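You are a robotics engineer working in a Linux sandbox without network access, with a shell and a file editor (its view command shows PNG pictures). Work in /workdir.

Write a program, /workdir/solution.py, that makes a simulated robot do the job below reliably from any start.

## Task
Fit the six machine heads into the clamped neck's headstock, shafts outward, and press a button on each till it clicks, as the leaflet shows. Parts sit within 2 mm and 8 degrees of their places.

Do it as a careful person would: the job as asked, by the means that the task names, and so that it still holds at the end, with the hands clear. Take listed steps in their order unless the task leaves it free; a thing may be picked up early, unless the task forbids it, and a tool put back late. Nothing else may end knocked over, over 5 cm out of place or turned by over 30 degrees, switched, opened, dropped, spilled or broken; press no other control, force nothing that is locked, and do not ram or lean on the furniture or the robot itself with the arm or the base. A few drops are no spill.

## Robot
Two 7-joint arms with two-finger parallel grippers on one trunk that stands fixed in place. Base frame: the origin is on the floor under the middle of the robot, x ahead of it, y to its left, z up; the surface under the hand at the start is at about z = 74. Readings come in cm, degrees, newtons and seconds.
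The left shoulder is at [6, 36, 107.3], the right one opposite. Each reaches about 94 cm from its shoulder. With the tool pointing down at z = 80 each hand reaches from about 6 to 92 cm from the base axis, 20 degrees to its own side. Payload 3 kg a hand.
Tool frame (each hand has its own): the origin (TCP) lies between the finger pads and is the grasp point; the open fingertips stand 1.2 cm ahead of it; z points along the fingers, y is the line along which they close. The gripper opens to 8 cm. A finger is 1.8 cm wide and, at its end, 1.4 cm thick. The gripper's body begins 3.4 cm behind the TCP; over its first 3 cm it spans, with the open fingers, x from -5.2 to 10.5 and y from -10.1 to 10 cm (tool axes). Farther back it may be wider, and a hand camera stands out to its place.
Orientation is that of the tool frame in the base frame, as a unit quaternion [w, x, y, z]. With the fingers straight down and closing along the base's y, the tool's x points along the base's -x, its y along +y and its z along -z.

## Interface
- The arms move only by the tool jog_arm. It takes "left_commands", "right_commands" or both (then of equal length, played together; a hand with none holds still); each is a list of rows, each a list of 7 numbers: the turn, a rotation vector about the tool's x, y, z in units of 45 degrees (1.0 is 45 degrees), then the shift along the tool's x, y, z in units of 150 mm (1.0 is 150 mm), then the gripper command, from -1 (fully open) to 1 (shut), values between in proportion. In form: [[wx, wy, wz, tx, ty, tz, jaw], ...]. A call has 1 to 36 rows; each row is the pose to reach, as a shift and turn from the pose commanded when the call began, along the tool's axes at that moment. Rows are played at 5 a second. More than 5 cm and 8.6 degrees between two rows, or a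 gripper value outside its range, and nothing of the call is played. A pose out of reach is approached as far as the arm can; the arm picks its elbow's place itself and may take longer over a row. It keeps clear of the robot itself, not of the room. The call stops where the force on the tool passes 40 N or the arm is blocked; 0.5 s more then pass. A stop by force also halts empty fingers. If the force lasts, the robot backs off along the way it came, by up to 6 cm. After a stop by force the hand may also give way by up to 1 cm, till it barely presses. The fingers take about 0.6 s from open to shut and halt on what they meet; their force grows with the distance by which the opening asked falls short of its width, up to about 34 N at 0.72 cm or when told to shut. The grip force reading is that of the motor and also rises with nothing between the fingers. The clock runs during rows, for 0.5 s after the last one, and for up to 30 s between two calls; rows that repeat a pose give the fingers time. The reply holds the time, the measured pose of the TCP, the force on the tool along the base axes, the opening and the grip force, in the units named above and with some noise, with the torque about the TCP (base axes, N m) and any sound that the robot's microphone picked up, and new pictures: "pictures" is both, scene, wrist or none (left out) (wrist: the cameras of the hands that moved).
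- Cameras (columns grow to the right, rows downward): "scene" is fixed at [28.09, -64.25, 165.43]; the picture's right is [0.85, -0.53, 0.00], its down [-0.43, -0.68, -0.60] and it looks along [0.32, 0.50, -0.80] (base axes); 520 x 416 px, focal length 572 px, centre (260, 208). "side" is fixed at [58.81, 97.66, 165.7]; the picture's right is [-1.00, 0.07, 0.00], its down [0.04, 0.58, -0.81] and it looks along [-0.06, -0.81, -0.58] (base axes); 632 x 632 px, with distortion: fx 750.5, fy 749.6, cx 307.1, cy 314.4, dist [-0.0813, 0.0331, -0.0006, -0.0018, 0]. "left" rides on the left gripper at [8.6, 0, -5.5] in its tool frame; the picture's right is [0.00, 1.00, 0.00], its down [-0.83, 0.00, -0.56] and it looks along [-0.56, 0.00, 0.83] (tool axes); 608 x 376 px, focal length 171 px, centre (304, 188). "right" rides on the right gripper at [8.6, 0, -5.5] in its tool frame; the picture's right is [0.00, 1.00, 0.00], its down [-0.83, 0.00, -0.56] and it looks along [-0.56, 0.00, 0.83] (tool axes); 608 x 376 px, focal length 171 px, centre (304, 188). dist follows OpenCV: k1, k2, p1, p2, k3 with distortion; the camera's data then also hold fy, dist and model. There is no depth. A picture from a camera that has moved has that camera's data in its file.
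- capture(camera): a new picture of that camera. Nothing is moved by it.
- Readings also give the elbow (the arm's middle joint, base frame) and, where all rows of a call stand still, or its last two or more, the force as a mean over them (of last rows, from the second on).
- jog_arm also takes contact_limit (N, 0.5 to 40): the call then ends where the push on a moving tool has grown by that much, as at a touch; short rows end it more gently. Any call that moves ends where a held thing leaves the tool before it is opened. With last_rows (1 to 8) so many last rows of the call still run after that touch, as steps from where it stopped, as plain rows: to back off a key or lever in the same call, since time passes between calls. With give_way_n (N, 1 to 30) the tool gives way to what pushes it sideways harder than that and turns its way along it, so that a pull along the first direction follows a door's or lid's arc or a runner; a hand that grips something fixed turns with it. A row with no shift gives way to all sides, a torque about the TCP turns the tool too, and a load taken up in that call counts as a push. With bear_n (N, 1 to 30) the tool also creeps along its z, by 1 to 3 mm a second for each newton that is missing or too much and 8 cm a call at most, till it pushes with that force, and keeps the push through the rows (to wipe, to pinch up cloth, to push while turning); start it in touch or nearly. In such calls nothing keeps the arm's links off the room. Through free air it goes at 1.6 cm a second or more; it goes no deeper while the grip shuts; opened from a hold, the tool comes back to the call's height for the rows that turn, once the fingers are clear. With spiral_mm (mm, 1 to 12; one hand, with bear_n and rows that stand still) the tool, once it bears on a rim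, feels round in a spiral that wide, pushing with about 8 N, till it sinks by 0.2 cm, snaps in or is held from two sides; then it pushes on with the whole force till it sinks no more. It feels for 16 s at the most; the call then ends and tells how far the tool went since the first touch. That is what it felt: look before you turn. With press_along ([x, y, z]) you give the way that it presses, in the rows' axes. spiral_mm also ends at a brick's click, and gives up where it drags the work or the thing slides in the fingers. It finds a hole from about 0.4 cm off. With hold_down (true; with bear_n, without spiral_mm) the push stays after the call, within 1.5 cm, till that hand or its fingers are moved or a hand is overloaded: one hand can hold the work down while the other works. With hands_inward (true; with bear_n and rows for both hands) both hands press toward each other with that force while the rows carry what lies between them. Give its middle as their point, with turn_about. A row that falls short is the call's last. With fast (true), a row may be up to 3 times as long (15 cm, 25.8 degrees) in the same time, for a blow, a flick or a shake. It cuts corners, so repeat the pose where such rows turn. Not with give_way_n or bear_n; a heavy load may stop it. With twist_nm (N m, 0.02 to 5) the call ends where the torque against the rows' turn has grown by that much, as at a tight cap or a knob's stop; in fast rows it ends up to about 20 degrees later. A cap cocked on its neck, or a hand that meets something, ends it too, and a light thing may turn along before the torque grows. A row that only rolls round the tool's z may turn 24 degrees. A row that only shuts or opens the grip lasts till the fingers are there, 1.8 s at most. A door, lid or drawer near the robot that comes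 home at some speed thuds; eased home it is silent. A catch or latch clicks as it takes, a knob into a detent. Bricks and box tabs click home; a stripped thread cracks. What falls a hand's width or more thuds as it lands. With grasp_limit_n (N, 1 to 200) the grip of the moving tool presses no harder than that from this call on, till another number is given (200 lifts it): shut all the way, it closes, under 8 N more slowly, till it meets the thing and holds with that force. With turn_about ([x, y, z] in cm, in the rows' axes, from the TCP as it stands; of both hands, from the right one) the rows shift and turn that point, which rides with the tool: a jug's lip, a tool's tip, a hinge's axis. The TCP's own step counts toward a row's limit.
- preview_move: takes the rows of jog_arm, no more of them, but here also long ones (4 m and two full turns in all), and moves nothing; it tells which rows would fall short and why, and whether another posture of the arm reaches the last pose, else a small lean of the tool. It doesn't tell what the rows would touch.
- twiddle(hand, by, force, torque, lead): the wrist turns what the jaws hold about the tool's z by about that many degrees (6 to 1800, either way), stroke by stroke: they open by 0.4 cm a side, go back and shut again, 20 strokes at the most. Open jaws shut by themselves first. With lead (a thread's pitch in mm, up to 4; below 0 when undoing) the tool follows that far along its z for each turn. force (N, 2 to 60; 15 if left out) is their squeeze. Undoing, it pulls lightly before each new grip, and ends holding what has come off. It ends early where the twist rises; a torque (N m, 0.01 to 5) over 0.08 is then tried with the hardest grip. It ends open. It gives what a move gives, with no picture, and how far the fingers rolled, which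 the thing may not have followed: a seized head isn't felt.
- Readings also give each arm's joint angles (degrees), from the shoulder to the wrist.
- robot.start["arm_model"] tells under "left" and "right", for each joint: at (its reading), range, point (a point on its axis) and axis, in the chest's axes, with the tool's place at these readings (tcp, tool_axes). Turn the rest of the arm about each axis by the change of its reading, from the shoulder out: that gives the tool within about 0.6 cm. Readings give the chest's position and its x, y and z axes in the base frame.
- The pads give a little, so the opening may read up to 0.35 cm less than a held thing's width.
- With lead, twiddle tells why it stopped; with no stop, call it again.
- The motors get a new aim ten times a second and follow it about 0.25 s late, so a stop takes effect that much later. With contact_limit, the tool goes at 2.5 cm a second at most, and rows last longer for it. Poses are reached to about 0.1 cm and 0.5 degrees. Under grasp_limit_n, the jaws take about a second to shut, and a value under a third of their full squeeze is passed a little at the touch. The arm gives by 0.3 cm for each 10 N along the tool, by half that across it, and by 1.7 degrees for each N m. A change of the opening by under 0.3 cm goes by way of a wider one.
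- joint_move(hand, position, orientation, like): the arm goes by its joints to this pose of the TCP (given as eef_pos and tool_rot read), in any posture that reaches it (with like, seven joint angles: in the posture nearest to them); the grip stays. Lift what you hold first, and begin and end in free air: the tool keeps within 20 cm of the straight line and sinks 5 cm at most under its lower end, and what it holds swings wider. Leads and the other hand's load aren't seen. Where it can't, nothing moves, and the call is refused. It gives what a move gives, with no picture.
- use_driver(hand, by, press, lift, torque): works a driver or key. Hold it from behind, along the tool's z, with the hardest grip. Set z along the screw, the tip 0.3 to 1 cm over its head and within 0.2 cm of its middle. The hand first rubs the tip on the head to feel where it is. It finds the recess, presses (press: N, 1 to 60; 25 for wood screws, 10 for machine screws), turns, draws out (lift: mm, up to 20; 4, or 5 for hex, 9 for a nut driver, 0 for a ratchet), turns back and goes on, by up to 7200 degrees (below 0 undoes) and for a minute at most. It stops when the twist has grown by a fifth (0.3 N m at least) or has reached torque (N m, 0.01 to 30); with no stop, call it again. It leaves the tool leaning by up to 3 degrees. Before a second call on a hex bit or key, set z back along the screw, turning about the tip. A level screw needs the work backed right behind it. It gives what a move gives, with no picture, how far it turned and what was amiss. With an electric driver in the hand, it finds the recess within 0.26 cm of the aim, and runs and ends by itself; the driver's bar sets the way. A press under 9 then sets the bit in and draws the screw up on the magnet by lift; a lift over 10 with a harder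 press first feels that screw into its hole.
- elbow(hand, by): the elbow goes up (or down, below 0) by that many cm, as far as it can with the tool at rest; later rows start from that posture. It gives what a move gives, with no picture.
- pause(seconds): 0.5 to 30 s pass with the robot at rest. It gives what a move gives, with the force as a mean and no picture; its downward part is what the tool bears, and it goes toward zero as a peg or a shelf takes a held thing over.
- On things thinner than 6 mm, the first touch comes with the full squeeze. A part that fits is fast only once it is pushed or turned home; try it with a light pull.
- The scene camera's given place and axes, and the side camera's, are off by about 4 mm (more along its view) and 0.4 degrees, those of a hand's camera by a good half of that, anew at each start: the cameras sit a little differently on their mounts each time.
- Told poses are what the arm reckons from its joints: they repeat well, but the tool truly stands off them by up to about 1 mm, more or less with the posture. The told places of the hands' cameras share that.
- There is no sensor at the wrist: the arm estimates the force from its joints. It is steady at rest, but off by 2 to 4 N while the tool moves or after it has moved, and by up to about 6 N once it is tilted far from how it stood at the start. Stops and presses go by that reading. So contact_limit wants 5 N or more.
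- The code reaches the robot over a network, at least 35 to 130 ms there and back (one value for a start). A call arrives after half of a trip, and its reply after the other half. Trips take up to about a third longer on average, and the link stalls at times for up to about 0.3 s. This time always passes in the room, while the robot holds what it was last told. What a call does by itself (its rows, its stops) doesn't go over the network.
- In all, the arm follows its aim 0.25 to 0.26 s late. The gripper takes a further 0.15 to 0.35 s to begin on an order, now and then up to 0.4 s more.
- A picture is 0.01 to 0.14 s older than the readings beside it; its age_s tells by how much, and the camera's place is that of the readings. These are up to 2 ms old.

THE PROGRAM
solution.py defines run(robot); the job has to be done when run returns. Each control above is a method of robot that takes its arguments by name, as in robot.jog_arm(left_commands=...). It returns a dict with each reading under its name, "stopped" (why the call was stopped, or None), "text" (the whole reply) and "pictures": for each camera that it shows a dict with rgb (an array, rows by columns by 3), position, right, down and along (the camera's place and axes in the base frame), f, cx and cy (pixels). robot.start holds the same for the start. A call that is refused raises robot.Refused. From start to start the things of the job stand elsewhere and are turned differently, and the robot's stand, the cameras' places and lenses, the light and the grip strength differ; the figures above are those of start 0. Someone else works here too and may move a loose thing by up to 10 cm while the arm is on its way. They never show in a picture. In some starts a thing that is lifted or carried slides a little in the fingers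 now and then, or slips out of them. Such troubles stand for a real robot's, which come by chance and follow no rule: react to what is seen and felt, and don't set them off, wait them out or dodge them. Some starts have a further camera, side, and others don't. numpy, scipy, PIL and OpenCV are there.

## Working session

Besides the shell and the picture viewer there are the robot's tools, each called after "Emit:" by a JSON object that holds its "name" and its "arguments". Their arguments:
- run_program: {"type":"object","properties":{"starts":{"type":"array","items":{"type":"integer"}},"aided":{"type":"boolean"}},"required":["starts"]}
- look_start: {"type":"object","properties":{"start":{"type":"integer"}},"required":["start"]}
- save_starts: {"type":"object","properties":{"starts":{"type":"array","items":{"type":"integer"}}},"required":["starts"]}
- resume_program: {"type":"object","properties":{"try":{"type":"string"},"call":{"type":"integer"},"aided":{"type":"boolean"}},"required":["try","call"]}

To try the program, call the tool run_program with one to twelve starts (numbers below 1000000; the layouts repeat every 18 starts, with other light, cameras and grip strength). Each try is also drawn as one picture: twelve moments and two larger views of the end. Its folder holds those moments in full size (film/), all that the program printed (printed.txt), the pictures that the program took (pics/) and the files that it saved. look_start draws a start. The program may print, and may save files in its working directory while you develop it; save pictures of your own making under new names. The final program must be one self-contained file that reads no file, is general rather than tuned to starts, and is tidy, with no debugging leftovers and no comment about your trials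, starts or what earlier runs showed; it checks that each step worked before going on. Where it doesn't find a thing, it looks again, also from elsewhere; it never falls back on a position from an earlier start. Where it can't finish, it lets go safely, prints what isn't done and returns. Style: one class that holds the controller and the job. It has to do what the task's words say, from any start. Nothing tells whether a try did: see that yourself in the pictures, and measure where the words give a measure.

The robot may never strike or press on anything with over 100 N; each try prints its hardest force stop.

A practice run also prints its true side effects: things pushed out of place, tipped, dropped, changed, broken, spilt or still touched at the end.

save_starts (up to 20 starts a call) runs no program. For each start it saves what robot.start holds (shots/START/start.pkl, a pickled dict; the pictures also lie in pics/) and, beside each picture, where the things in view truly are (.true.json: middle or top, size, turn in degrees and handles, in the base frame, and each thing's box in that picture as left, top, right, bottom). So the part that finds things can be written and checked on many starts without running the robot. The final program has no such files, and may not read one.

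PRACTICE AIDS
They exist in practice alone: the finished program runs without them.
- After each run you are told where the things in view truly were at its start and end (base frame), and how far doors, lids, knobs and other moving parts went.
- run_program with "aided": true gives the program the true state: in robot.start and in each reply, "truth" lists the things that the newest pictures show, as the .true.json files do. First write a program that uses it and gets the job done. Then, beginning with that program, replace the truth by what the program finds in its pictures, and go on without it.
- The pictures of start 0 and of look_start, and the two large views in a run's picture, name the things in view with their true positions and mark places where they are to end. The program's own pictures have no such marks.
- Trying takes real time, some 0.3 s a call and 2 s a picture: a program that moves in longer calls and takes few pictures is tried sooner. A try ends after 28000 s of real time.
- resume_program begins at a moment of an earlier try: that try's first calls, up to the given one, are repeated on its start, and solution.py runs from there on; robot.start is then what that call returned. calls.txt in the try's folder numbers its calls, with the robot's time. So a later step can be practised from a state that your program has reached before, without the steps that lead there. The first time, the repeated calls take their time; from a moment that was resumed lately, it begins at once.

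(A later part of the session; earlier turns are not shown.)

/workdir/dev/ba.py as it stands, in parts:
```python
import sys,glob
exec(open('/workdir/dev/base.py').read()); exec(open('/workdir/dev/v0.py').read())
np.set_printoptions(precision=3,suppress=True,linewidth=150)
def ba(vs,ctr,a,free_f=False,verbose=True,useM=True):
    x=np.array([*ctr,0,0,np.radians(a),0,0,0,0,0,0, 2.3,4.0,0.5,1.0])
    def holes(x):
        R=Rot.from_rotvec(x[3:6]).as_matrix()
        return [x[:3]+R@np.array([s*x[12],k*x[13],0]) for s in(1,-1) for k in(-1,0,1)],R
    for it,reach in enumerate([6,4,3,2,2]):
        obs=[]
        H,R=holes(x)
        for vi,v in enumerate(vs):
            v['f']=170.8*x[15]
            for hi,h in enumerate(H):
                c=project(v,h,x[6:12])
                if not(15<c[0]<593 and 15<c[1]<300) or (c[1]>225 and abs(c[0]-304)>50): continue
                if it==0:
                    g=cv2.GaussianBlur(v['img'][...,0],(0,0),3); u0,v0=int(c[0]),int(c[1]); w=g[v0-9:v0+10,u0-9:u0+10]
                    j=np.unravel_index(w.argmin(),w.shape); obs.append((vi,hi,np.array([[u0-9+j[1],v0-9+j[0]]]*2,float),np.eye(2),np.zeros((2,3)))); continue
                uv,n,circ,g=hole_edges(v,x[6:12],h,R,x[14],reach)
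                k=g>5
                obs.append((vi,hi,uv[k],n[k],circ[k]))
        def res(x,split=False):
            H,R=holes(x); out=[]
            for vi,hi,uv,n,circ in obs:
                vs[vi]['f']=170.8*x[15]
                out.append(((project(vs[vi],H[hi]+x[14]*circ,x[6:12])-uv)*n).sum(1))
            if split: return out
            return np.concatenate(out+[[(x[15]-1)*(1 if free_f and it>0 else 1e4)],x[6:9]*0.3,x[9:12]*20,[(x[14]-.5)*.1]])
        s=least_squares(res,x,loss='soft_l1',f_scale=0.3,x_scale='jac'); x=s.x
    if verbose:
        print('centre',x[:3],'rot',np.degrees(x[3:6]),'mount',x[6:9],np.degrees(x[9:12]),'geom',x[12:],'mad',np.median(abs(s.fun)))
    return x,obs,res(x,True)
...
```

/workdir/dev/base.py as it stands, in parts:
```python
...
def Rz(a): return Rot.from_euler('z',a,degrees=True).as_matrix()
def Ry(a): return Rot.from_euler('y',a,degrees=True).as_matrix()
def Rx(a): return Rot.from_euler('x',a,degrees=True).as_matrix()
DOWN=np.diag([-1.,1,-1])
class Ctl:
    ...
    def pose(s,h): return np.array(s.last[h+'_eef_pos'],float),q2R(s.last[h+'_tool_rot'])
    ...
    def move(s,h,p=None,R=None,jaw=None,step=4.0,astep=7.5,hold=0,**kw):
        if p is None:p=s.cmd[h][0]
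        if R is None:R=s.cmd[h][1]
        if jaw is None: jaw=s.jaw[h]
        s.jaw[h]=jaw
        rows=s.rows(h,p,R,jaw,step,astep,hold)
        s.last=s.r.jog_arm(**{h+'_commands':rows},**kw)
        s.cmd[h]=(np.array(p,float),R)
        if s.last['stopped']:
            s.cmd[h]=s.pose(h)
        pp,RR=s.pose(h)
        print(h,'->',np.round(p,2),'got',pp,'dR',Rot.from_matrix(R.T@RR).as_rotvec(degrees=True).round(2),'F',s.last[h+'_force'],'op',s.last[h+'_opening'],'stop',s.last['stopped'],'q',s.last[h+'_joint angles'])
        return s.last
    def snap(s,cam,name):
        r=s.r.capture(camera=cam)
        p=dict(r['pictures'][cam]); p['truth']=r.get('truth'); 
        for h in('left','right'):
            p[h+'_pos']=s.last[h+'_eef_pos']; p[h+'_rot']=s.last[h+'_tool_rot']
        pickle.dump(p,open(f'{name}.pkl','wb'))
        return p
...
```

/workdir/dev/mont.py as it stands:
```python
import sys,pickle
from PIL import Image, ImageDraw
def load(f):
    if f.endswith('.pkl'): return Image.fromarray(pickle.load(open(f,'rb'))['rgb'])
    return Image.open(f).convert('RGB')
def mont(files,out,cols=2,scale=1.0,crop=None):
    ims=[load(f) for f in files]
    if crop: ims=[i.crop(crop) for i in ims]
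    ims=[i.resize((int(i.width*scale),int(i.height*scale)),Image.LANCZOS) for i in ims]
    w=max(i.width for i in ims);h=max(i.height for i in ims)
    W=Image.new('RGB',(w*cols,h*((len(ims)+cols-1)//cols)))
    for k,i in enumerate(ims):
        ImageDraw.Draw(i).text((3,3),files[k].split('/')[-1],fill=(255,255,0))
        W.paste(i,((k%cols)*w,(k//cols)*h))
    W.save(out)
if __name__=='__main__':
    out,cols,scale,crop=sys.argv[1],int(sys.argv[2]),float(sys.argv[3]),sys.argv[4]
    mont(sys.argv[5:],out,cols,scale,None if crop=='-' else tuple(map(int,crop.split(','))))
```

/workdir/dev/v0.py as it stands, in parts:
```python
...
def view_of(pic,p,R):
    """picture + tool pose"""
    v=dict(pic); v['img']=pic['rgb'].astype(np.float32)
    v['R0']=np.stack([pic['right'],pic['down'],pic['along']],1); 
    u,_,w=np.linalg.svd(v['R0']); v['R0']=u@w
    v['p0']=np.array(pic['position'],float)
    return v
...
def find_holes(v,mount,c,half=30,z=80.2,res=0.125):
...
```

View /workdir/view/a.png

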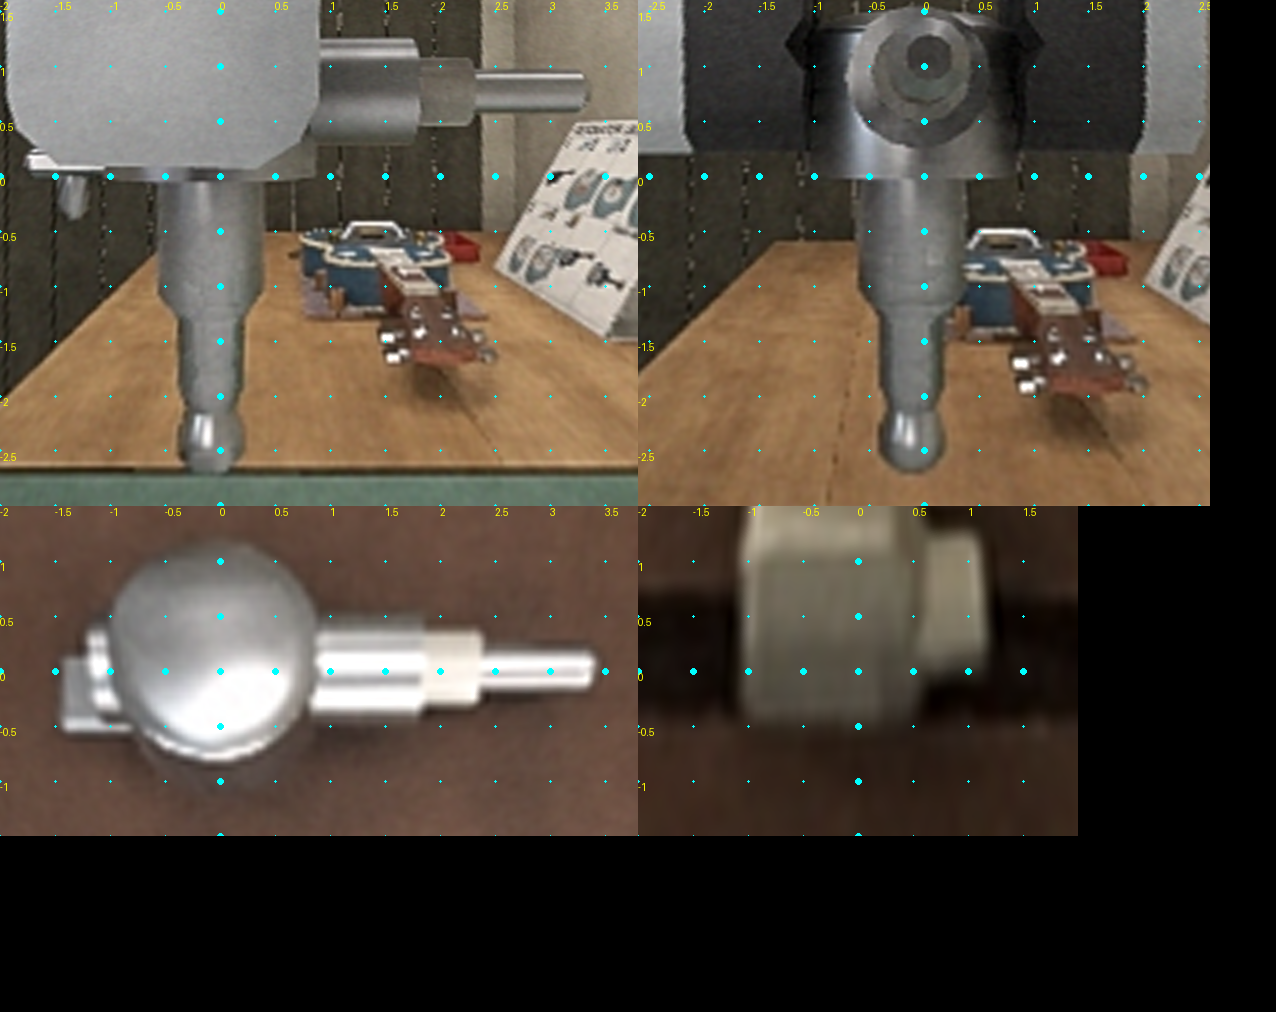

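```bash
cd /workdir
python3 - <<'EOF'
s=open('/workdir/dev/base.py').read()
s=s.replace("""        print(h,'->',np.round(p,2),'got',pp,'dR',Rot.from_matrix(R.T@RR).as_rotvec(degrees=True).round(2),'F',s.last[h+'_force'],'op',s.last[h+'_opening'],'stop',s.last['stopped'],'q',s.last[h+'_joint angles'])
""","""        extra=[l for l in s.last['text'].split('\\n') if not l.startswith(('left_','right_','chest','t:','left joints','right joints'))]
        print(h[0],np.round(p,2),'err',(pp-p).round(2),'dR',Rot.from_matrix(R.T@RR).as_rotvec(degrees=True).round(1),'F',s.last.get(h+'_mean force',s.last[h+'_force']),'op',s.last[h+'_opening'],s.last['stopped'] or '',extra or '')
        if 'bear_n' in kw or np.linalg.norm(pp-p)>0.7: s.cmd[h]=s.pose(h)
""")
s+='''    def tr(s,name,near,rad=6):
        t=s.r.capture(camera='left')['truth']
        print('   truth',[(x['centre'],x['yaw'],x['tilt'],x['foot_top_z']) for x in t if name in x['name'] and np.linalg.norm(np.array(x['centre'])-near)<rad])
'''
open('/workdir/dev/base.py','w').write(s)
EOF
sed -n 20,32p runs/006_start0/calls.txt
cat dev/base.py dev/v0.py > solution.py; cat >> solution.py <<'EOF'
def run(robot):
    c=Ctl(robot); c.jaw['left']=1; L='left'
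    c.move('right',[40,-50,115],DOWN)
    H=np.array([60.815+2.3,-6.992,80.22])
    up=lambda z:np.array([0,0,z])
    c.move(L,H+up(8),DOWN,hold=2); c.tr('head',H+up(6))
    c.move(L,H+up(4.4),DOWN,hold=2); c.snap(L,'i0')
    for z in (3,2.3,1.9,1.7,1.5,1.35,1.2,1.0):
        c.move(L,H+up(z),step=0.3,hold=3)
    print(c.last.keys())
    c.tr('head',H)
    c.move(L,H+up(1.45),step=0.3,hold=3)
    c.move(L,H+up(1.7),step=0.3,hold=3); c.tr('head',H)
    c.move(L,H+up(1.45),step=0.3,hold=3)
    c.move(L,jaw=0.3,hold=3)
    c.move(L,H+up(5),hold=3); c.tr('head',H); c.snap(L,'i1')
    # button on edge
    B=np.array([78.7,12.8,76.3]); R=Rz(-88)@DOWN
    c.move(L,H+up(14))
    c.move(L,B+up(14),R,jaw=0.4)
    P=B+Rz(2)@[0,-0.28,0]
    c.move(L,P+up(4),hold=2); c.snap(L,'b0')
    c.move(L,P+up(0.8),hold=2,step=1); c.snap(L,'b1')
    c.move(L,jaw=1,hold=3); c.snap(L,'b2')
    c.move(L,P+up(14),hold=2,step=2); c.snap(L,'b3');c.tr('button',P+up(14))
    T=H+[3.4,0,0.78]
    c.move(L,T+[2,0,10],DOWN,hold=2);c.tr('button',T+up(10))
    c.move(L,T+[1.38+0.4,0,0.8],DOWN,hold=2,step=2); c.snap(L,'b4');c.tr('button',T)
EOF
```

```text
20 32.2 s jog_arm
21 34.4 s jog_arm
22 34.4 s capture
23 36.3 s jog_arm
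24 39.1 s jog_arm
25 39.1 s capture
26 41.1 s jog_arm
27 41.1 s capture
28 44.2 s joint_move
29 47.5 s jog_arm
30 47.6 s capture
31 49.6 s jog_arm
32 49.6 s capture
```

Emit:
{"name": "resume_program", "arguments": {"try": "006_start0", "call": 27, "aided": true}}

```text
start 0: the program ran to its end; ended at 84 s after 38 calls; force stops 0; side effects: mh key1 is still touched; picture: runs/007_start0/film.png
truly, at the start (base frame, cm): machine head middle [49.3, 24.9, 76.6], turned -106.0 degrees; machine head middle [47.9, 19.9, 76.6], turned -106.0 degrees; machine head middle [46.5, 14.9, 76.6], turned -106.0 degrees; machine head middle [55.8, 23.1, 76.6], turned -106.0 degrees; machine head middle [54.4, 18.1, 76.6], turned -106.0 degrees; machine head middle [53.0, 13.1, 76.6], turned -106.0 degrees; tuning button middle [78.5, 18.0, 76.3], turned -88.0 degrees; tuning button middle [78.7, 12.8, 76.3], turned -88.0 degrees; tuning button middle [78.9, 7.6, 76.3], turned -88.0 degrees; tuning button middle [83.7, 18.2, 76.3], turned -88.0 degrees; tuning button middle [83.9, 13.0, 76.3], turned -88.0 degrees; tuning button middle [84.1, 7.8, 76.3], turned -88.0 degrees; leaflet middle [80.5, -23.8, 87.3], turned -91.0 degrees; drilled walnut block middle [51.2, 19.0, 75.6], turned -106.0 degrees
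truly, at the end (base frame, cm): machine head middle [49.3, 24.9, 76.6], turned -106.0 degrees; machine head middle [63.9, -7.0, 79.6], turned -90.0 degrees; machine head middle [46.5, 14.9, 76.6], turned -106.0 degrees; machine head middle [55.8, 23.1, 76.6], turned -106.0 degrees; machine head middle [54.4, 18.1, 76.6], turned -106.0 degrees; machine head middle [53.0, 13.1, 76.6], turned -106.0 degrees; tuning button middle [78.2, 18.0, 76.3], turned -87.0 degrees; tuning button middle [67.9, -7.0, 80.9], turned -178.0 degrees; tuning button middle [78.7, 7.6, 76.3], turned -87.0 degrees; tuning button middle [83.4, 18.2, 76.3], turned -89.0 degrees; tuning button middle [83.6, 13.0, 76.3], turned -81.0 degrees; tuning button middle [83.8, 7.8, 76.3], turned -80.0 degrees; leaflet middle [80.5, -23.8, 87.3], turned -91.0 degrees; grooved walnut block middle [81.0, 12.9, 74.9], turned -88.0 degrees; drilled walnut block middle [51.2, 19.0, 75.6], turned -106.0 degrees
.96, -0.45, 0.38] op 1.76  
l [63.11 -6.99 81.72] err [-0.    0.03 -0.03] dR [ 0.2  0.2 -0.3] F [0.82, 0.03, 0.54] op 1.76  
l [63.11 -6.99 81.57] err [-0.    0.02  0.1 ] dR [ 0.1  0.1 -0.3] F [0.14, 0.13, 2.96] op 1.76  
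l [63.11 -6.99 81.42] err [-0.    0.01  0.25] dR [ 0.1  0.1 -0.3] F [-1.26, 1.21, 7.09] op 1.76  
l [63.11 -6.99 81.22] err [-0.    0.01  0.45] dR [ 0.1  0.1 -0.3] F [-2.78, 2.26, 10.7] op 1.76  
dict_keys(['stopped', 'text', 't', 'left_eef_pos', 'left_tool_rot', 'left_force', 'left_mean force', 'left_wrist_torque', 'left_opening', 'left_finger_force', 'left_joint angles', 'left_elbow', 'right_eef_pos', 'right_tool_rot', 'right_force', 'right_mean force', 'right_wrist_torque', 'right_opening', 'right_finger_force', 'right_joint angles', 'right_elbow', "left joints allow a turn about the tool's z of", 'chest position', 'chest axes', 'truth', 'pictures'])
   truth [([63.9, -7.0, 79.6], -90.0, 90, [77.6, 81.6])]
l [63.11 -6.99 81.67] err [-0.    0.01  0.  ] dR [ 0.1  0.2 -0.3] F [0.63, -0.66, 1.5] op 1.76  
l [63.11 -6.99 81.92] err [-0.   -0.03 -0.02] dR [ 0.1  0.2 -0.3] F [0.27, -0.82, 0.37] op 1.76  
   truth [([63.9, -7.0, 79.8], -90.0, 90, [77.8, 81.8])]
l [63.11 -6.99 81.67] err [ 0.02 -0.01  0.  ] dR [ 0.1  0.2 -0.3] F [0.21, -0.91, 1.23] op 1.76  
l [63.11 -6.99 81.67] err [ 0.02 -0.01  0.  ] dR [ 0.1  0.2 -0.3] F [0.58, -0.96, 0.95] op 2.76  
l [63.11 -6.99 85.22] err [-0.01  0.    0.  ] dR [ 0.1  0.2 -0.3] F [-0.36, -0.21, 0.63] op 2.76  
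   truth [([63.9, -7.0, 79.6], -90.0, 90, [77.6, 81.6])]
l [63.11 -6.99 94.22] err [-0.    0.1   0.02] dR [ 0.1  0.2 -0.5] F [-0.7, -0.8, -0.4] op 2.76  
l [78.7 12.8 90.3] err [-0.09  0.09 -0.1 ] dR [ 0.5 -0.2 -0.1] F [-0.1, -0.7, 0.9] op 2.36  
l [78.71 12.52 80.3 ] err [-0.07  0.04 -0.09] dR [ 0.4 -0.1 -0.3] F [-0.1, -0.83, -0.76] op 2.36  
l [78.71 12.52 77.1 ] err [-0.05  0.02  0.02] dR [ 0.2 -0.1 -0.4] F [-2.41, 0.78, 3.97] op 2.36  
l [78.71 12.52 77.1 ] err [-0.03 -0.    0.03] dR [ 0.2 -0.1 -0.4] F [-1.24, 0.08, 2.89] op 0.76  
l [78.71 12.52 90.3 ] err [-0.07  0.09 -0.14] dR [ 0.2  0.  -0.4] F [0.11, 0.03, 0.31] op 0.76  
   truth [([78.6, 12.8, 89.3], -176.0, 90, [88.2, 90.4])]
l [68.52 -6.99 91.  ] err [-0.02 -0.01 -0.01] dR [ 0.2  0.1 -0.3] F [-0.73, -0.27, 0.38] op 0.76  
   truth [([68.1, -7.0, 90.2], -178.0, 90, [89.1, 91.3])]
l [68.3  -6.99 81.8 ] err [ 0.02  0.02 -0.07] dR [ 0.2  0.1 -0.2] F [-0.47, -0.43, -0.03] op 0.76  
   truth [([67.9, -7.0, 80.9], -178.0, 90, [79.8, 82.0])]
```

```bash
cd /workdir; d=$(ls -d runs/* | tail -1); head -22 $d/printed.txt | cut -c1-260; cd $d;  python3 ../../dev/mont.py ../../view/a.png 4 3 244,150,364,300 i0.pkl i1.pkl b0.pkl b1.pkl b2.pkl b3.pkl b4.pkl
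```

```text
r [ 40 -50 115] err [-0.02  0.05  0.07] dR [ 0.2 -0.2  0.1] F [1.9, 0.2, 1.4] op 8.0  
l [63.11 -6.99 88.22] err [ 0.05  0.09 -0.07] dR [ 0.1  0.2 -0.3] F [0.71, -0.9, -0.1] op 1.76  
   truth [([64.0, -6.9, 86.1], -90.0, 90, [84.1, 88.0])]
l [63.11 -6.99 84.62] err [ 0.01  0.02 -0.03] dR [ 0.2  0.2 -0.3] F [0.17, -0.2, -0.07] op 1.76  
l [63.11 -6.99 83.22] err [ 0.03  0.02 -0.01] dR [ 0.2  0.2 -0.3] F [-0.5, -0.3, 0.94] op 1.76  
l [63.11 -6.99 82.52] err [ 0.01  0.01 -0.05] dR [ 0.1  0.2 -0.3] F [-0.08, -0.34, 0.3] op 1.76  
l [63.11 -6.99 82.12] err [ 0.01  0.01 -0.06] dR [ 0.2  0.2 -0.3] F [0.58, -0.71, 0.33] op 1.76  
l [63.11 -6.99 81.92] err [ 0.01  0.   -0.02] dR [ 0.2  0.2 -0.3] F [0.96, -0.45, 0.38] op 1.76  
l [63.11 -6.99 81.72] err [-0.    0.03 -0.03] dR [ 0.2  0.2 -0.3] F [0.82, 0.03, 0.54] op 1.76  
l [63.11 -6.99 81.57] err [-0.    0.02  0.1 ] dR [ 0.1  0.1 -0.3] F [0.14, 0.13, 2.96] op 1.76  
l [63.11 -6.99 81.42] err [-0.    0.01  0.25] dR [ 0.1  0.1 -0.3] F [-1.26, 1.21, 7.09] op 1.76  
l [63.11 -6.99 81.22] err [-0.    0.01  0.45] dR [ 0.1  0.1 -0.3] F [-2.78, 2.26, 10.7] op 1.76  
dict_keys(['stopped', 'text', 't', 'left_eef_pos', 'left_tool_rot', 'left_force', 'left_mean force', 'left_wrist_torque', 'left_opening', 'left_finger_force', 'left_joint angles', 'left_elbow', 'right_eef_pos', 'right_tool_rot', 'right_force', 'right_mean forc
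   truth [([63.9, -7.0, 79.6], -90.0, 90, [77.6, 81.6])]
l [63.11 -6.99 81.67] err [-0.    0.01  0.  ] dR [ 0.1  0.2 -0.3] F [0.63, -0.66, 1.5] op 1.76  
l [63.11 -6.99 81.92] err [-0.   -0.03 -0.02] dR [ 0.1  0.2 -0.3] F [0.27, -0.82, 0.37] op 1.76  
   truth [([63.9, -7.0, 79.8], -90.0, 90, [77.8, 81.8])]
l [63.11 -6.99 81.67] err [ 0.02 -0.01  0.  ] dR [ 0.1  0.2 -0.3] F [0.21, -0.91, 1.23] op 1.76  
l [63.11 -6.99 81.67] err [ 0.02 -0.01  0.  ] dR [ 0.1  0.2 -0.3] F [0.58, -0.96, 0.95] op 2.76  
l [63.11 -6.99 85.22] err [-0.01  0.    0.  ] dR [ 0.1  0.2 -0.3] F [-0.36, -0.21, 0.63] op 2.76  
   truth [([63.9, -7.0, 79.6], -90.0, 90, [77.6, 81.6])]
l [63.11 -6.99 94.22] err [-0.    0.1   0.02] dR [ 0.1  0.2 -0.5] F [-0.7, -0.8, -0.4] op 2.76  
```

View /workdir/view/a.png

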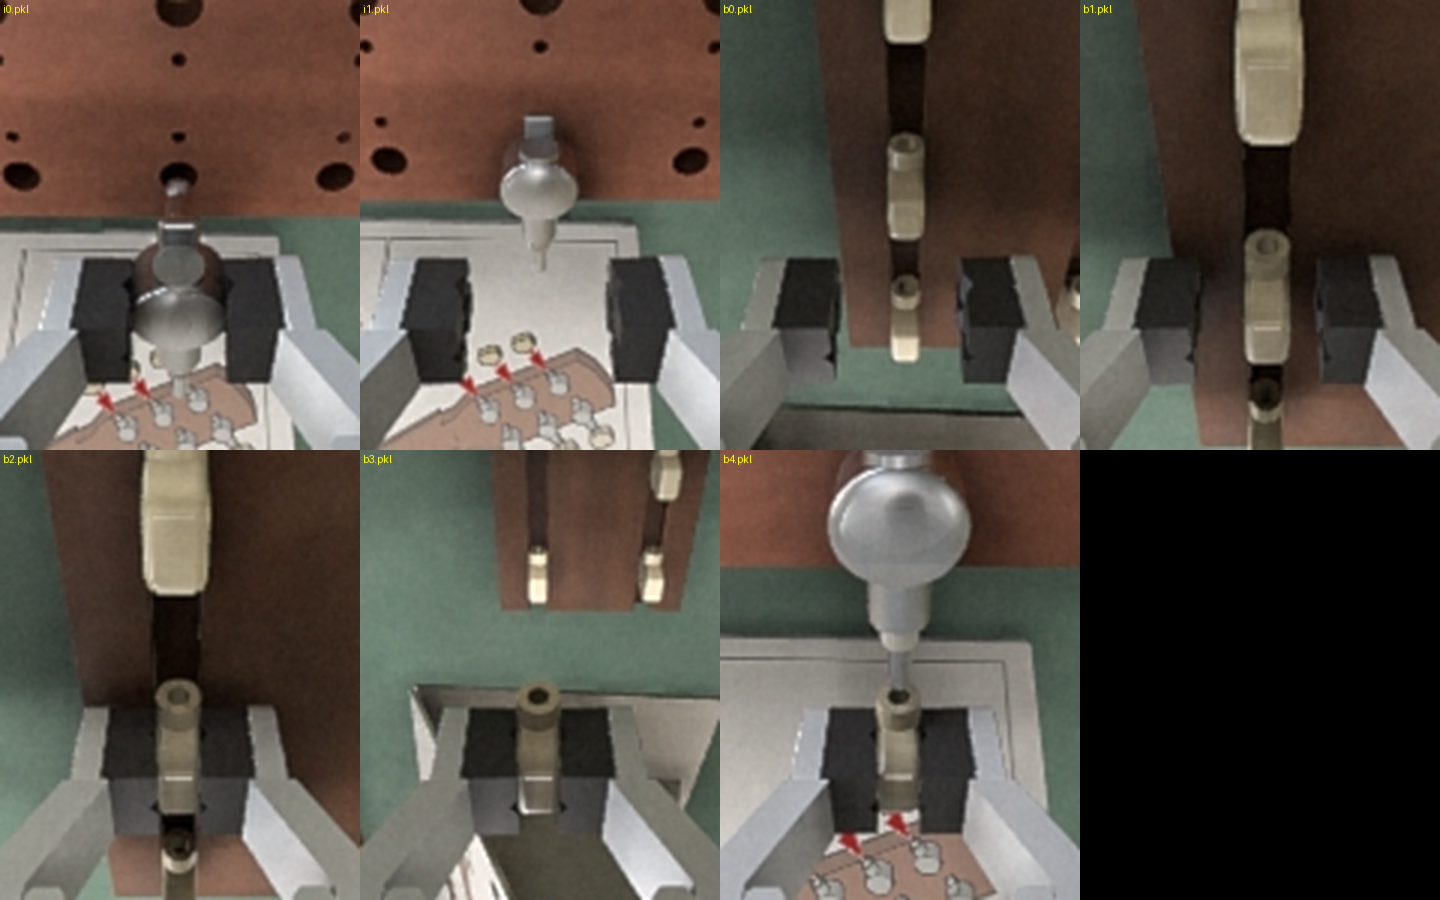

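```bash
cd /workdir; tail -3 runs/007_start0/calls.txt
cat dev/base.py dev/v0.py > solution.py; cat >> solution.py <<'EOF'
def run(robot):
    c=Ctl(robot); c.jaw['left']=1; L='left'
    H=np.array([60.815+2.3,-6.992,80.22]);T=H+[3.4,0,0.78]
    for x in (0.4,0,-0.2,-0.4,-0.6,-0.8,-0.9,-1.0,-1.1,-1.2,-1.35,-1.5):
        c.move(L,T+[1.38+x,0,0.93],DOWN,hold=2,step=0.2)
    c.tr('',T)
    c.move(L,T+[1.38-0.9,0,0.93],DOWN,hold=2,step=0.2)
    c.move(L,T+[1.38-0.6,0,0.93],DOWN,hold=2,step=0.2);c.tr('',T)
    c.move(L,T+[1.38-0.95,0,0.93],DOWN,hold=2,step=0.2)
    c.move(L,jaw=0.4,hold=3)
    c.move(L,T+[1.38-0.9,0,5],DOWN,hold=2);c.tr('',T); c.snap(L,'e')
EOF
```

```text
63 83.5 s jog_arm
64 83.6 s capture
65 83.6 s capture
```

Emit:
{"name": "resume_program", "arguments": {"try": "007_start0", "call": 63, "aided": true}}

```text
start 0: the program ran to its end; ended at 106 s after 21 calls; force stops 0; side effects: none; picture: runs/008_start0/film.png
truly, at the start (base frame, cm): machine head middle [49.3, 24.9, 76.6], turned -106.0 degrees; machine head middle [47.9, 19.9, 76.6], turned -106.0 degrees; machine head middle [46.5, 14.9, 76.6], turned -106.0 degrees; machine head middle [55.8, 23.1, 76.6], turned -106.0 degrees; machine head middle [54.4, 18.1, 76.6], turned -106.0 degrees; machine head middle [53.0, 13.1, 76.6], turned -106.0 degrees; tuning button middle [78.5, 18.0, 76.3], turned -88.0 degrees; tuning button middle [78.7, 12.8, 76.3], turned -88.0 degrees; tuning button middle [78.9, 7.6, 76.3], turned -88.0 degrees; tuning button middle [83.7, 18.2, 76.3], turned -88.0 degrees; tuning button middle [83.9, 13.0, 76.3], turned -88.0 degrees; tuning button middle [84.1, 7.8, 76.3], turned -88.0 degrees; leaflet middle [80.5, -23.8,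 87.3], turned -91.0 degrees; drilled walnut block middle [51.2, 19.0, 75.6], turned -106.0 degrees
truly, at the end (base frame, cm): machine head middle [49.3, 24.9, 76.6], turned -106.0 degrees; machine head middle [63.9, -7.0, 79.6], turned -89.0 degrees; machine head middle [46.5, 14.9, 76.6], turned -106.0 degrees; machine head middle [55.8, 23.1, 76.6], turned -106.0 degrees; machine head middle [54.4, 18.1, 76.6], turned -106.0 degrees; machine head middle [53.0, 13.1, 76.6], turned -106.0 degrees; tuning button middle [78.2, 18.0, 76.3], turned -87.0 degrees; tuning button middle [66.7, -6.9, 80.9], turned -101.0 degrees; tuning button middle [78.7, 7.6, 76.3], turned -87.0 degrees; tuning button middle [83.4, 18.2, 76.3], turned -89.0 degrees; tuning button middle [83.6, 13.0, 76.3], turned -81.0 degrees; tuning button middle [83.8, 7.8, 76.3], turned -80.0 degrees; leaflet middle [80.5, -23.8, 87.3], turned -91.0 degrees; grooved walnut block middle [81.0, 12.9, 74.9], turned -88.0 degrees; drilled walnut block middle [51.2, 19.0, 75.6], turned -106.0 degrees
l [68.3  -6.99 81.93] err [0.03 0.01 0.02] dR [ 0.2  0.1 -0.2] F [-0.46, -0.95, 0.39] op 0.76  
l [67.9  -6.99 81.93] err [0.03 0.03 0.03] dR [ 0.2  0.1 -0.2] F [0.37, -0.74, 0.92] op 0.76  
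l [67.7  -6.99 81.93] err [0.14 0.11 0.1 ] dR [0.  0.1 0.2] F [3.78, -0.64, 0.49] op 0.76  
l [67.5  -6.99 81.93] err [0.05 0.02 0.02] dR [0.  0.2 0.2] F [0.37, -0.51, -0.18] op 0.76  
l [67.3  -6.99 81.93] err [0.02 0.02 0.04] dR [0.  0.2 0.2] F [0.52, 0.17, 0.13] op 0.76  
l [67.1  -6.99 81.93] err [-0.    0.03  0.06] dR [0.  0.2 0.2] F [1.44, 0.4, -0.15] op 0.76  
l [67.   -6.99 81.93] err [0.   0.08 0.04] dR [0.  0.2 0.2] F [0.95, 0.02, -0.48] op 0.76  
l [66.9  -6.99 81.93] err [0.02 0.05 0.07] dR [0.  0.2 0.2] F [2.18, -0.02, -0.68] op 0.76  
l [66.8  -6.99 81.93] err [0.03 0.04 0.03] dR [0.  0.2 0.2] F [3.14, -0.16, -1.74] op 0.76  ['heard: snap']
l [66.7  -6.99 81.93] err [0.12 0.04 0.06] dR [0.  0.1 0.2] F [4.98, 0.11, -1.44] op 0.76  
l [66.54 -6.99 81.93] err [0.27 0.07 0.11] dR [ 0.1 -0.1  0.1] F [7.3, -0.33, -1.25] op 0.76  
l [66.4  -6.99 81.93] err [0.39 0.08 0.16] dR [-0.1 -0.5 -0.1] F [10.73, 0.46, -1.1] op 0.76  
   truth [([63.9, -7.0, 79.8], -89.0, 87, [77.7, 81.9]), ([66.3, -6.9, 81.3], 42.0, 90, [80.1, 82.4])]
l [67.   -6.99 81.93] err [-0.04  0.01 -0.01] dR [-0.1  0.3  0. ] F [-1.49, 0.5, -1.21] op 0.76  
l [67.3  -6.99 81.93] err [0.02 0.07 0.08] dR [-0.2  0.2  0.1] F [-0.47, 0.66, -0.32] op 0.76  ['heard: pop']
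   truth [([63.9, -7.0, 79.7], -89.0, 88, [77.6, 81.8]), ([66.9, -7.0, 81.2], 143.0, 90, [80.1, 82.3])]
l [66.95 -6.99 81.93] err [0.06 0.02 0.  ] dR [-0.2  0.2  0.1] F [-0.94, 0.77, -0.45] op 0.76  
l [66.95 -6.99 81.93] err [0.   0.04 0.1 ] dR [-0.2  0.2  0.1] F [0.13, 0.1, -0.55] op 2.36  
l [67.   -6.99 86.  ] err [-0.02  0.01  0.07] dR [-0.2  0.2  0.1] F [-0.67, 0.45, -0.37] op 2.36  
   truth [([63.9, -7.0, 79.6], -89.0, 90, [77.6, 81.6]), ([66.7, -6.9, 80.9], -101.0, 91, [79.8, 82.0])]
```

```bash
cd /workdir
(cat dev/base.py dev/v0.py; sed -n '/^def ba/,/^    return x,obs/p' dev/ba.py) > solution.py; cat >> solution.py <<'EOF'
def run(robot):
    c=Ctl(robot); L='left'; M=np.zeros(6); up=lambda z:np.array([0,0,z])
    import builtins; P=builtins.print
    def things(name): return [t for t in c.last['truth'] if name in t['name']]
    def snap(n):
        p=c.snap(L,n); c.last['truth']=p['truth']; return p
    def inhand(name,tag):
        p,R=c.pose(L); t=min(things(name),key=lambda t:np.linalg.norm(t['centre']-p))
        yaw=np.degrees(np.arctan2(R[0,1],R[1,1]))
        print('HAND',tag,c.last['t'],(R.T@(t['centre']-p)).round(2),round((t['yaw']+yaw+180)%360-180),t['tilt'],round(t['foot_top_z'][1]-t['foot_top_z'][0],1),c.last['left_opening'])
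    c.move('right',[40,-50,115],DOWN)
    c.move(L,[60,8,106],DOWN,hold=2); v=view_of(snap('sv'),0,0)
    print('ALL',[(t['name'],t['centre'],t['yaw']) for t in c.last['truth'] if 'block' in t['name'] or 'leaf' in t['name']])
    sc,ctr,a=find_holes(v,M,[60,5]); vs=[]
    for k,(yaw,d,pitch,roll) in enumerate([(0,(2,0,9),0,0),(0,(0,0,5),15,0),(0,(2,0,5),-20,0),(-90,(0,-3,6),0,0),(-180,(-4,0,5),0,0)]):
        c.move(L,ctr+Rz(a)@np.array(d),Rz(a+yaw)@Ry(pitch)@Rx(roll)@DOWN,hold=3); vs.append(view_of(snap(f'c{k:02d}'),0,0))
    x,_,_=ba(vs,ctr,a); ctr=x[:3]; a=np.degrees(x[5]); print('ALL neck',sc,ctr.round(2),round(a,1),x[6:9].round(2),np.degrees(x[9:12]).round(2))
    c.move(L,ctr+up(14),Rz(a-90)@DOWN)
    c.move(L,[58,14,100],DOWN,hold=2); snap('sv2')
    for k in range(2):
        c.move(L,[55,14,95],DOWN,hold=2); snap(f'hb{k}')
        t=min([t for t in things('head') if t['centre'][2]<77],key=lambda t:t['centre'][0]); R=Rz(t['yaw']+90)@DOWN
        p=np.array(t['centre'])*[1,1,0]+0.85*R[:,0]
        c.move(L,p+up(84)-3*R[:,0],R,jaw=0.1,hold=2); snap(f'h{k}a')
        t=min(things('head'),key=lambda q:np.linalg.norm(np.array(q['centre'])-t['centre'])); p=np.array(t['centre'])*[1,1,0]+0.85*R[:,0]
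        c.move(L,p+up(81),R,hold=2); snap(f'h{k}b')
        c.move(L,p+up(78.65),R,step=1,hold=2); c.move(L,jaw=1,hold=3); inhand('head','grip')
        c.move(L,p+up(83),step=1,hold=2); inhand('head','lift'); snap(f'h{k}c')
        H=ctr+Rz(a)@[2.3,-4+4*k,0]
        c.move(L,p+up(88)); inhand('head','up')
        for j in range(2):
            c.move(L,H+up(8),Rz(a)@DOWN); inhand('head','carry')
            c.move(L,p+up(88),R); inhand('head','carry')
        c.move(L,H+up(8),Rz(a)@DOWN); inhand('head','carry')
        c.move(L,H+up(5.0),hold=2); inhand('head','over'); snap(f'h{k}d')
        c.move(L,H+up(2.3),step=0.5,hold=2); c.move(L,jaw=0.3,hold=3); c.move(L,H+up(5),hold=2); snap(f'h{k}e'); inhand('head','left')
        c.move(L,H+up(12))
    S=ctr*[1,1,0]+Rz(a)@[-15,-6,74]
    for k in range(2):
        c.move(L,[68,18,98],Rz(-60)@DOWN,hold=2); snap(f'bb{k}')
        t=max([t for t in things('button') if t['centre'][0]>58],key=lambda t:t['centre'][1]); R=Rz(t['yaw'])@DOWN
        p=np.array(t['centre'])-0.28*R[:,0]
        c.move(L,p+up(8)-3*R[:,0],R,jaw=0.4,hold=2); snap(f'b{k}a')
        t=min(things('button'),key=lambda q:np.linalg.norm(np.array(q['centre'])-t['centre'])); p=np.array(t['centre'])-0.28*R[:,0]
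        c.move(L,p+up(4),R,hold=2); snap(f'b{k}b')
        c.move(L,p+up(1.05),step=1,hold=2); c.move(L,jaw=1,hold=3); inhand('button','grip')
        c.move(L,p+up(12),step=2); inhand('button','lift')
        R=Rz(a)@DOWN; S=S+[0,-5*k,0]
        c.move(L,S+up(15),R); inhand('button','carry')
        c.move(L,S+up(4),R,hold=2); inhand('button','carry'); snap(f'b{k}c')
        c.move(L,S+up(2.2),R,step=1,hold=2); inhand('button','down')
        c.move(L,jaw=-0.5,hold=3); inhand('button','open')
        c.move(L,S+up(2.8)+3.8*R[:,1],step=0.5,hold=2); inhand('button','push')
        c.move(L,S+up(5)+1.5*R[:,1]-2*R[:,0],jaw=0,hold=2); snap(f'b{k}d'); 
        t=min(things('button'),key=lambda q:np.linalg.norm(np.array(q['centre'])-S)); print('HAND flat',(R.T@(t['centre']-S)).round(1),t,a)
        if t['foot_top_z'][1]>75.2: continue
        R=Rz(a+((t['yaw']+90-a+90)%180-90))@DOWN; p=np.array(t['centre'])-0.28*R[:,0]; p[2]=74
        c.move(L,p+up(3),R,hold=2); snap(f'b{k}e')
        c.move(L,p+up(1.0),R,step=0.5,hold=3); z=c.pose(L)[0][2]; print('HAND touch',z)
        p[2]=z+0.04
        c.move(L,p,hold=2); c.move(L,jaw=1,hold=3); inhand('button','grip'); snap(f'b{k}f')
        c.move(L,p+up(12),step=2); inhand('button','lift')
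        T=ctr+Rz(a)@[2.3+3.4+1.38+0.6,-4+4*k,0]
        for j in range(2):
            c.move(L,T+up(8),Rz(a)@DOWN); inhand('button','carry')
            c.move(L,p+up(12),R); inhand('button','carry')
        c.move(L,T+up(8),Rz(a)@DOWN); inhand('button','carry')
        c.move(L,T+up(1.75),hold=2,step=2); inhand('button','over'); snap(f'b{k}g')
        c.move(L,T+up(1.75)+Rz(a)@[-1.8,0,0],hold=2,step=0.2); inhand('button','on'); print('HAND',c.last['left_force'],'snap' in c.last['text']); snap(f'b{k}h')
        c.move(L,jaw=0.35,hold=3); c.move(L,c.cmd[L][0]+up(4),step=1,hold=2); snap(f'b{k}i'); c.move(L,c.cmd[L][0]+up(10))
    print('\n'*3000)
EOF
sed -i 's/^def ba(vs,ctr,a,free_f=False,verbose=True/def ba(vs,ctr,a,free_f=False,verbose=False/' solution.py
```

```text
(no output)
```

Emit:
{"name": "run_program", "arguments": {"starts": [0,1,2,3], "aided": true}}

```text
start 0: the program ran to its end; ended at 189 s after 136 calls; force stops 0; side effects: none; picture: runs/009_start0/film.png
truly, at the start (base frame, cm): machine head middle [49.3, 24.9, 76.6], turned -106.0 degrees; machine head middle [47.9, 19.9, 76.6], turned -106.0 degrees; machine head middle [46.5, 14.9, 76.6], turned -106.0 degrees; machine head middle [55.8, 23.1, 76.6], turned -106.0 degrees; machine head middle [54.4, 18.1, 76.6], turned -106.0 degrees; machine head middle [53.0, 13.1, 76.6], turned -106.0 degrees; tuning button middle [78.5, 18.0, 76.3], turned -88.0 degrees; tuning button middle [78.7, 12.8, 76.3], turned -88.0 degrees; tuning button middle [78.9, 7.6, 76.3], turned -88.0 degrees; tuning button middle [83.7, 18.2, 76.3], turned -88.0 degrees; tuning button middle [83.9, 13.0, 76.3], turned -88.0 degrees; tuning button middle [84.1, 7.8, 76.3], turned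 -88.0 degrees; leaflet middle [80.5, -23.8, 87.3], turned -91.0 degrees; drilled walnut block middle [51.2, 19.0, 75.6], turned -106.0 degrees
truly, at the end (base frame, cm): machine head middle [49.3, 24.9, 76.6], turned -106.0 degrees; machine head middle [63.9, -7.0, 79.6], turned -90.0 degrees; machine head middle [63.9, -11.1, 79.6], turned -94.0 degrees; machine head middle [55.8, 23.1, 76.6], turned -106.0 degrees; machine head middle [54.4, 18.1, 76.6], turned -106.0 degrees; machine head middle [53.0, 13.1, 76.6], turned -106.0 degrees; tuning button middle [66.4, -7.0, 80.9], turned -90.0 degrees; tuning button middle [78.6, 12.8, 76.3], turned -86.0 degrees; tuning button middle [78.9, 7.6, 76.3], turned -92.0 degrees; tuning button middle [66.4, -11.3, 80.9], turned -94.0 degrees; tuning button middle [83.8, 13.0, 76.3], turned -83.0 degrees; tuning button middle [84.0, 7.8, 76.3], turned -84.0 degrees; leaflet middle [80.5, -23.8, 87.3], turned -91.0 degrees; grooved walnut block middle [81.2, 12.9, 74.9], turned -87.0 degrees; drilled walnut block middle [51.2, 19.0, 75.6], turned -106.0 degrees

start 1: the program ran to its end; ended at 196 s after 136 calls; force stops 1, the hardest at 40 N; side effects: none; picture: runs/009_start1/film.png
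truly, at the start (base frame, cm): machine head middle [49.6, 30.6, 76.6], turned -106.0 degrees; machine head middle [48.1, 25.6, 76.6], turned -106.0 degrees; machine head middle [46.7, 20.6, 76.6], turned -106.0 degrees; machine head middle [56.1, 28.7, 76.6], turned -106.0 degrees; machine head middle [54.6, 23.7, 76.6], turned -106.0 degrees; machine head middle [53.2, 18.7, 76.6], turned -106.0 degrees; tuning button middle [66.4, 30.3, 76.3], turned -100.0 degrees; tuning button middle [65.6, 25.2, 76.3], turned -100.0 degrees; tuning button middle [64.7, 20.1, 76.3], turned -100.0 degrees; tuning button middle [71.6, 29.5, 76.3], turned -100.0 degrees; tuning button middle [70.7, 24.3, 76.3], turned -100.0 degrees; tuning button middle [69.8, 19.2, 76.3], turned -100.0 degrees; leaflet middle [93.1, -6.7, 87.3], turned -84.0 degrees; drilled walnut block middle [51.5, 24.6, 75.6], turned -106.0 degrees
truly, at the end (base frame, cm): machine head middle [49.6, 30.6, 76.6], turned -106.0 degrees; machine head middle [68.9, 3.0, 79.6], turned -90.0 degrees; machine head middle [68.9, -1.1, 79.6], turned -94.0 degrees; machine head middle [56.1, 28.7, 76.6], turned -106.0 degrees; machine head middle [54.6, 23.7, 76.6], turned -106.0 degrees; machine head middle [53.2, 18.7, 76.6], turned -106.0 degrees; tuning button middle [71.4, -1.3, 80.9], turned -94.0 degrees; tuning button middle [65.6, 25.2, 76.3], turned -133.0 degrees; tuning button middle [64.7, 20.1, 76.3], turned -109.0 degrees; tuning button middle [71.4, 3.0, 80.9], turned -90.0 degrees; tuning button middle [70.7, 24.3, 76.3], turned -69.0 degrees; tuning button middle [69.9, 19.2, 76.3], turned -115.0 degrees; leaflet middle [93.1, -6.7, 87.3], turned -84.0 degrees; grooved walnut block middle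 [68.2, 24.8, 74.9], turned -100.0 degrees; drilled walnut block middle [51.5, 24.6, 75.6], turned -106.0 degrees

start 2: the program ran to its end; ended at 197 s after 136 calls; force stops 0; side effects: none; picture: runs/009_start2/film.png
truly, at the start (base frame, cm): machine head middle [49.6, 14.0, 76.6], turned -115.0 degrees; machine head middle [47.4, 9.3, 76.6], turned -115.0 degrees; machine head middle [45.2, 4.6, 76.6], turned -115.0 degrees; machine head middle [55.7, 11.2, 76.6], turned -115.0 degrees; machine head middle [53.6, 6.5, 76.6], turned -115.0 degrees; machine head middle [51.4, 1.7, 76.6], turned -115.0 degrees; tuning button middle [67.4, 19.1, 76.3], turned -96.0 degrees; tuning button middle [66.9, 13.9, 76.3], turned -96.0 degrees; tuning button middle [66.3, 8.7, 76.3], turned -96.0 degrees; tuning button middle [72.5, 18.6, 76.3], turned -96.0 degrees; tuning button middle [72.0, 13.4, 76.3], turned -96.0 degrees; tuning button middle [71.5, 8.2, 76.3], turned -96.0 degrees
truly, at the end (base frame, cm): machine head middle [49.6, 14.0, 76.6], turned -115.0 degrees; machine head middle [63.9, -12.0, 79.6], turned -90.0 degrees; machine head middle [63.9, -16.1, 79.6], turned -93.0 degrees; machine head middle [55.7, 11.2, 76.6], turned -115.0 degrees; machine head middle [53.6, 6.5, 76.6], turned -115.0 degrees; machine head middle [51.4, 1.7, 76.6], turned -115.0 degrees; tuning button middle [68.6, -21.2, 74.4], turned -48.0 degrees; tuning button middle [66.8, 13.9, 76.3], turned -77.0 degrees; tuning button middle [66.3, 8.7, 76.3], turned -77.0 degrees; tuning button middle [66.4, -12.0, 80.9], turned -90.0 degrees; tuning button middle [72.0, 13.4, 76.3], turned -80.0 degrees; tuning button middle [71.5, 8.2,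 76.3], turned -89.0 degrees; leaflet middle [88.9, -6.4, 87.3], turned -91.0 degrees; drilled walnut block middle [50.6, 7.9, 75.6], turned -115.0 degrees; grooved walnut block middle [69.4, 13.7, 74.9], turned -96.0 degrees

start 3: the program ran to its end; ended at 194 s after 136 calls; force stops 0; side effects: none; picture: runs/009_start3/film.png
truly, at the start (base frame, cm): machine head middle [42.3, 17.3, 76.6], turned -65.0 degrees; machine head middle [44.5, 12.6, 76.6], turned -65.0 degrees; machine head middle [46.7, 7.9, 76.6], turned -65.0 degrees; machine head middle [48.4, 20.2, 76.6], turned -65.0 degrees; machine head middle [50.7, 15.5, 76.6], turned -65.0 degrees; machine head middle [52.9, 10.8, 76.6], turned -65.0 degrees; tuning button middle [64.4, 20.4, 76.3], turned -105.0 degrees; tuning button middle [63.1, 15.4, 76.3], turned -105.0 degrees; tuning button middle [61.8, 10.3, 76.3], turned -105.0 degrees; tuning button middle [69.4, 19.1, 76.3], turned -105.0 degrees; tuning button middle [68.1, 14.0, 76.3], turned -105.0 degrees; tuning button middle [66.8, 9.0, 76.3], turned -105.0 degrees; drilled walnut block middle [47.7, 14.1, 75.6], turned -65.0 degrees; grooved walnut block middle [65.6, 14.7, 74.9], turned -105.0 degrees
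truly, at the end (base frame, cm): machine head middle [68.9, -10.9, 79.6], turned -88.0 degrees; machine head middle [68.9, -7.0, 79.6], turned -90.0 degrees; machine head middle [46.7, 7.9, 76.6], turned -65.0 degrees; machine head middle [48.4, 20.2, 76.6], turned -65.0 degrees; machine head middle [50.7, 15.5, 76.6], turned -65.0 degrees; machine head middle [52.9, 10.8, 76.6], turned -65.0 degrees; tuning button middle [82.7, -7.1, 74.4], turned 175.0 degrees; tuning button middle [63.0, 15.4, 76.3], turned -129.0 degrees; tuning button middle [61.7, 10.3, 76.3], turned -107.0 degrees; tuning button middle [71.5, -7.0, 80.9], turned -90.0 degrees; tuning button middle [68.0, 14.1, 76.3], turned -97.0 degrees; tuning button middle [66.7, 9.1, 76.3], turned -96.0 degrees; leaflet middle [94.7, 1.6, 87.3], turned -89.0 degrees; grooved walnut block middle [65.5, 14.7, 74.9], turned -104.0 degrees; drilled walnut block middle [47.7, 14.1, 75.6], turned -65.0 degrees
```

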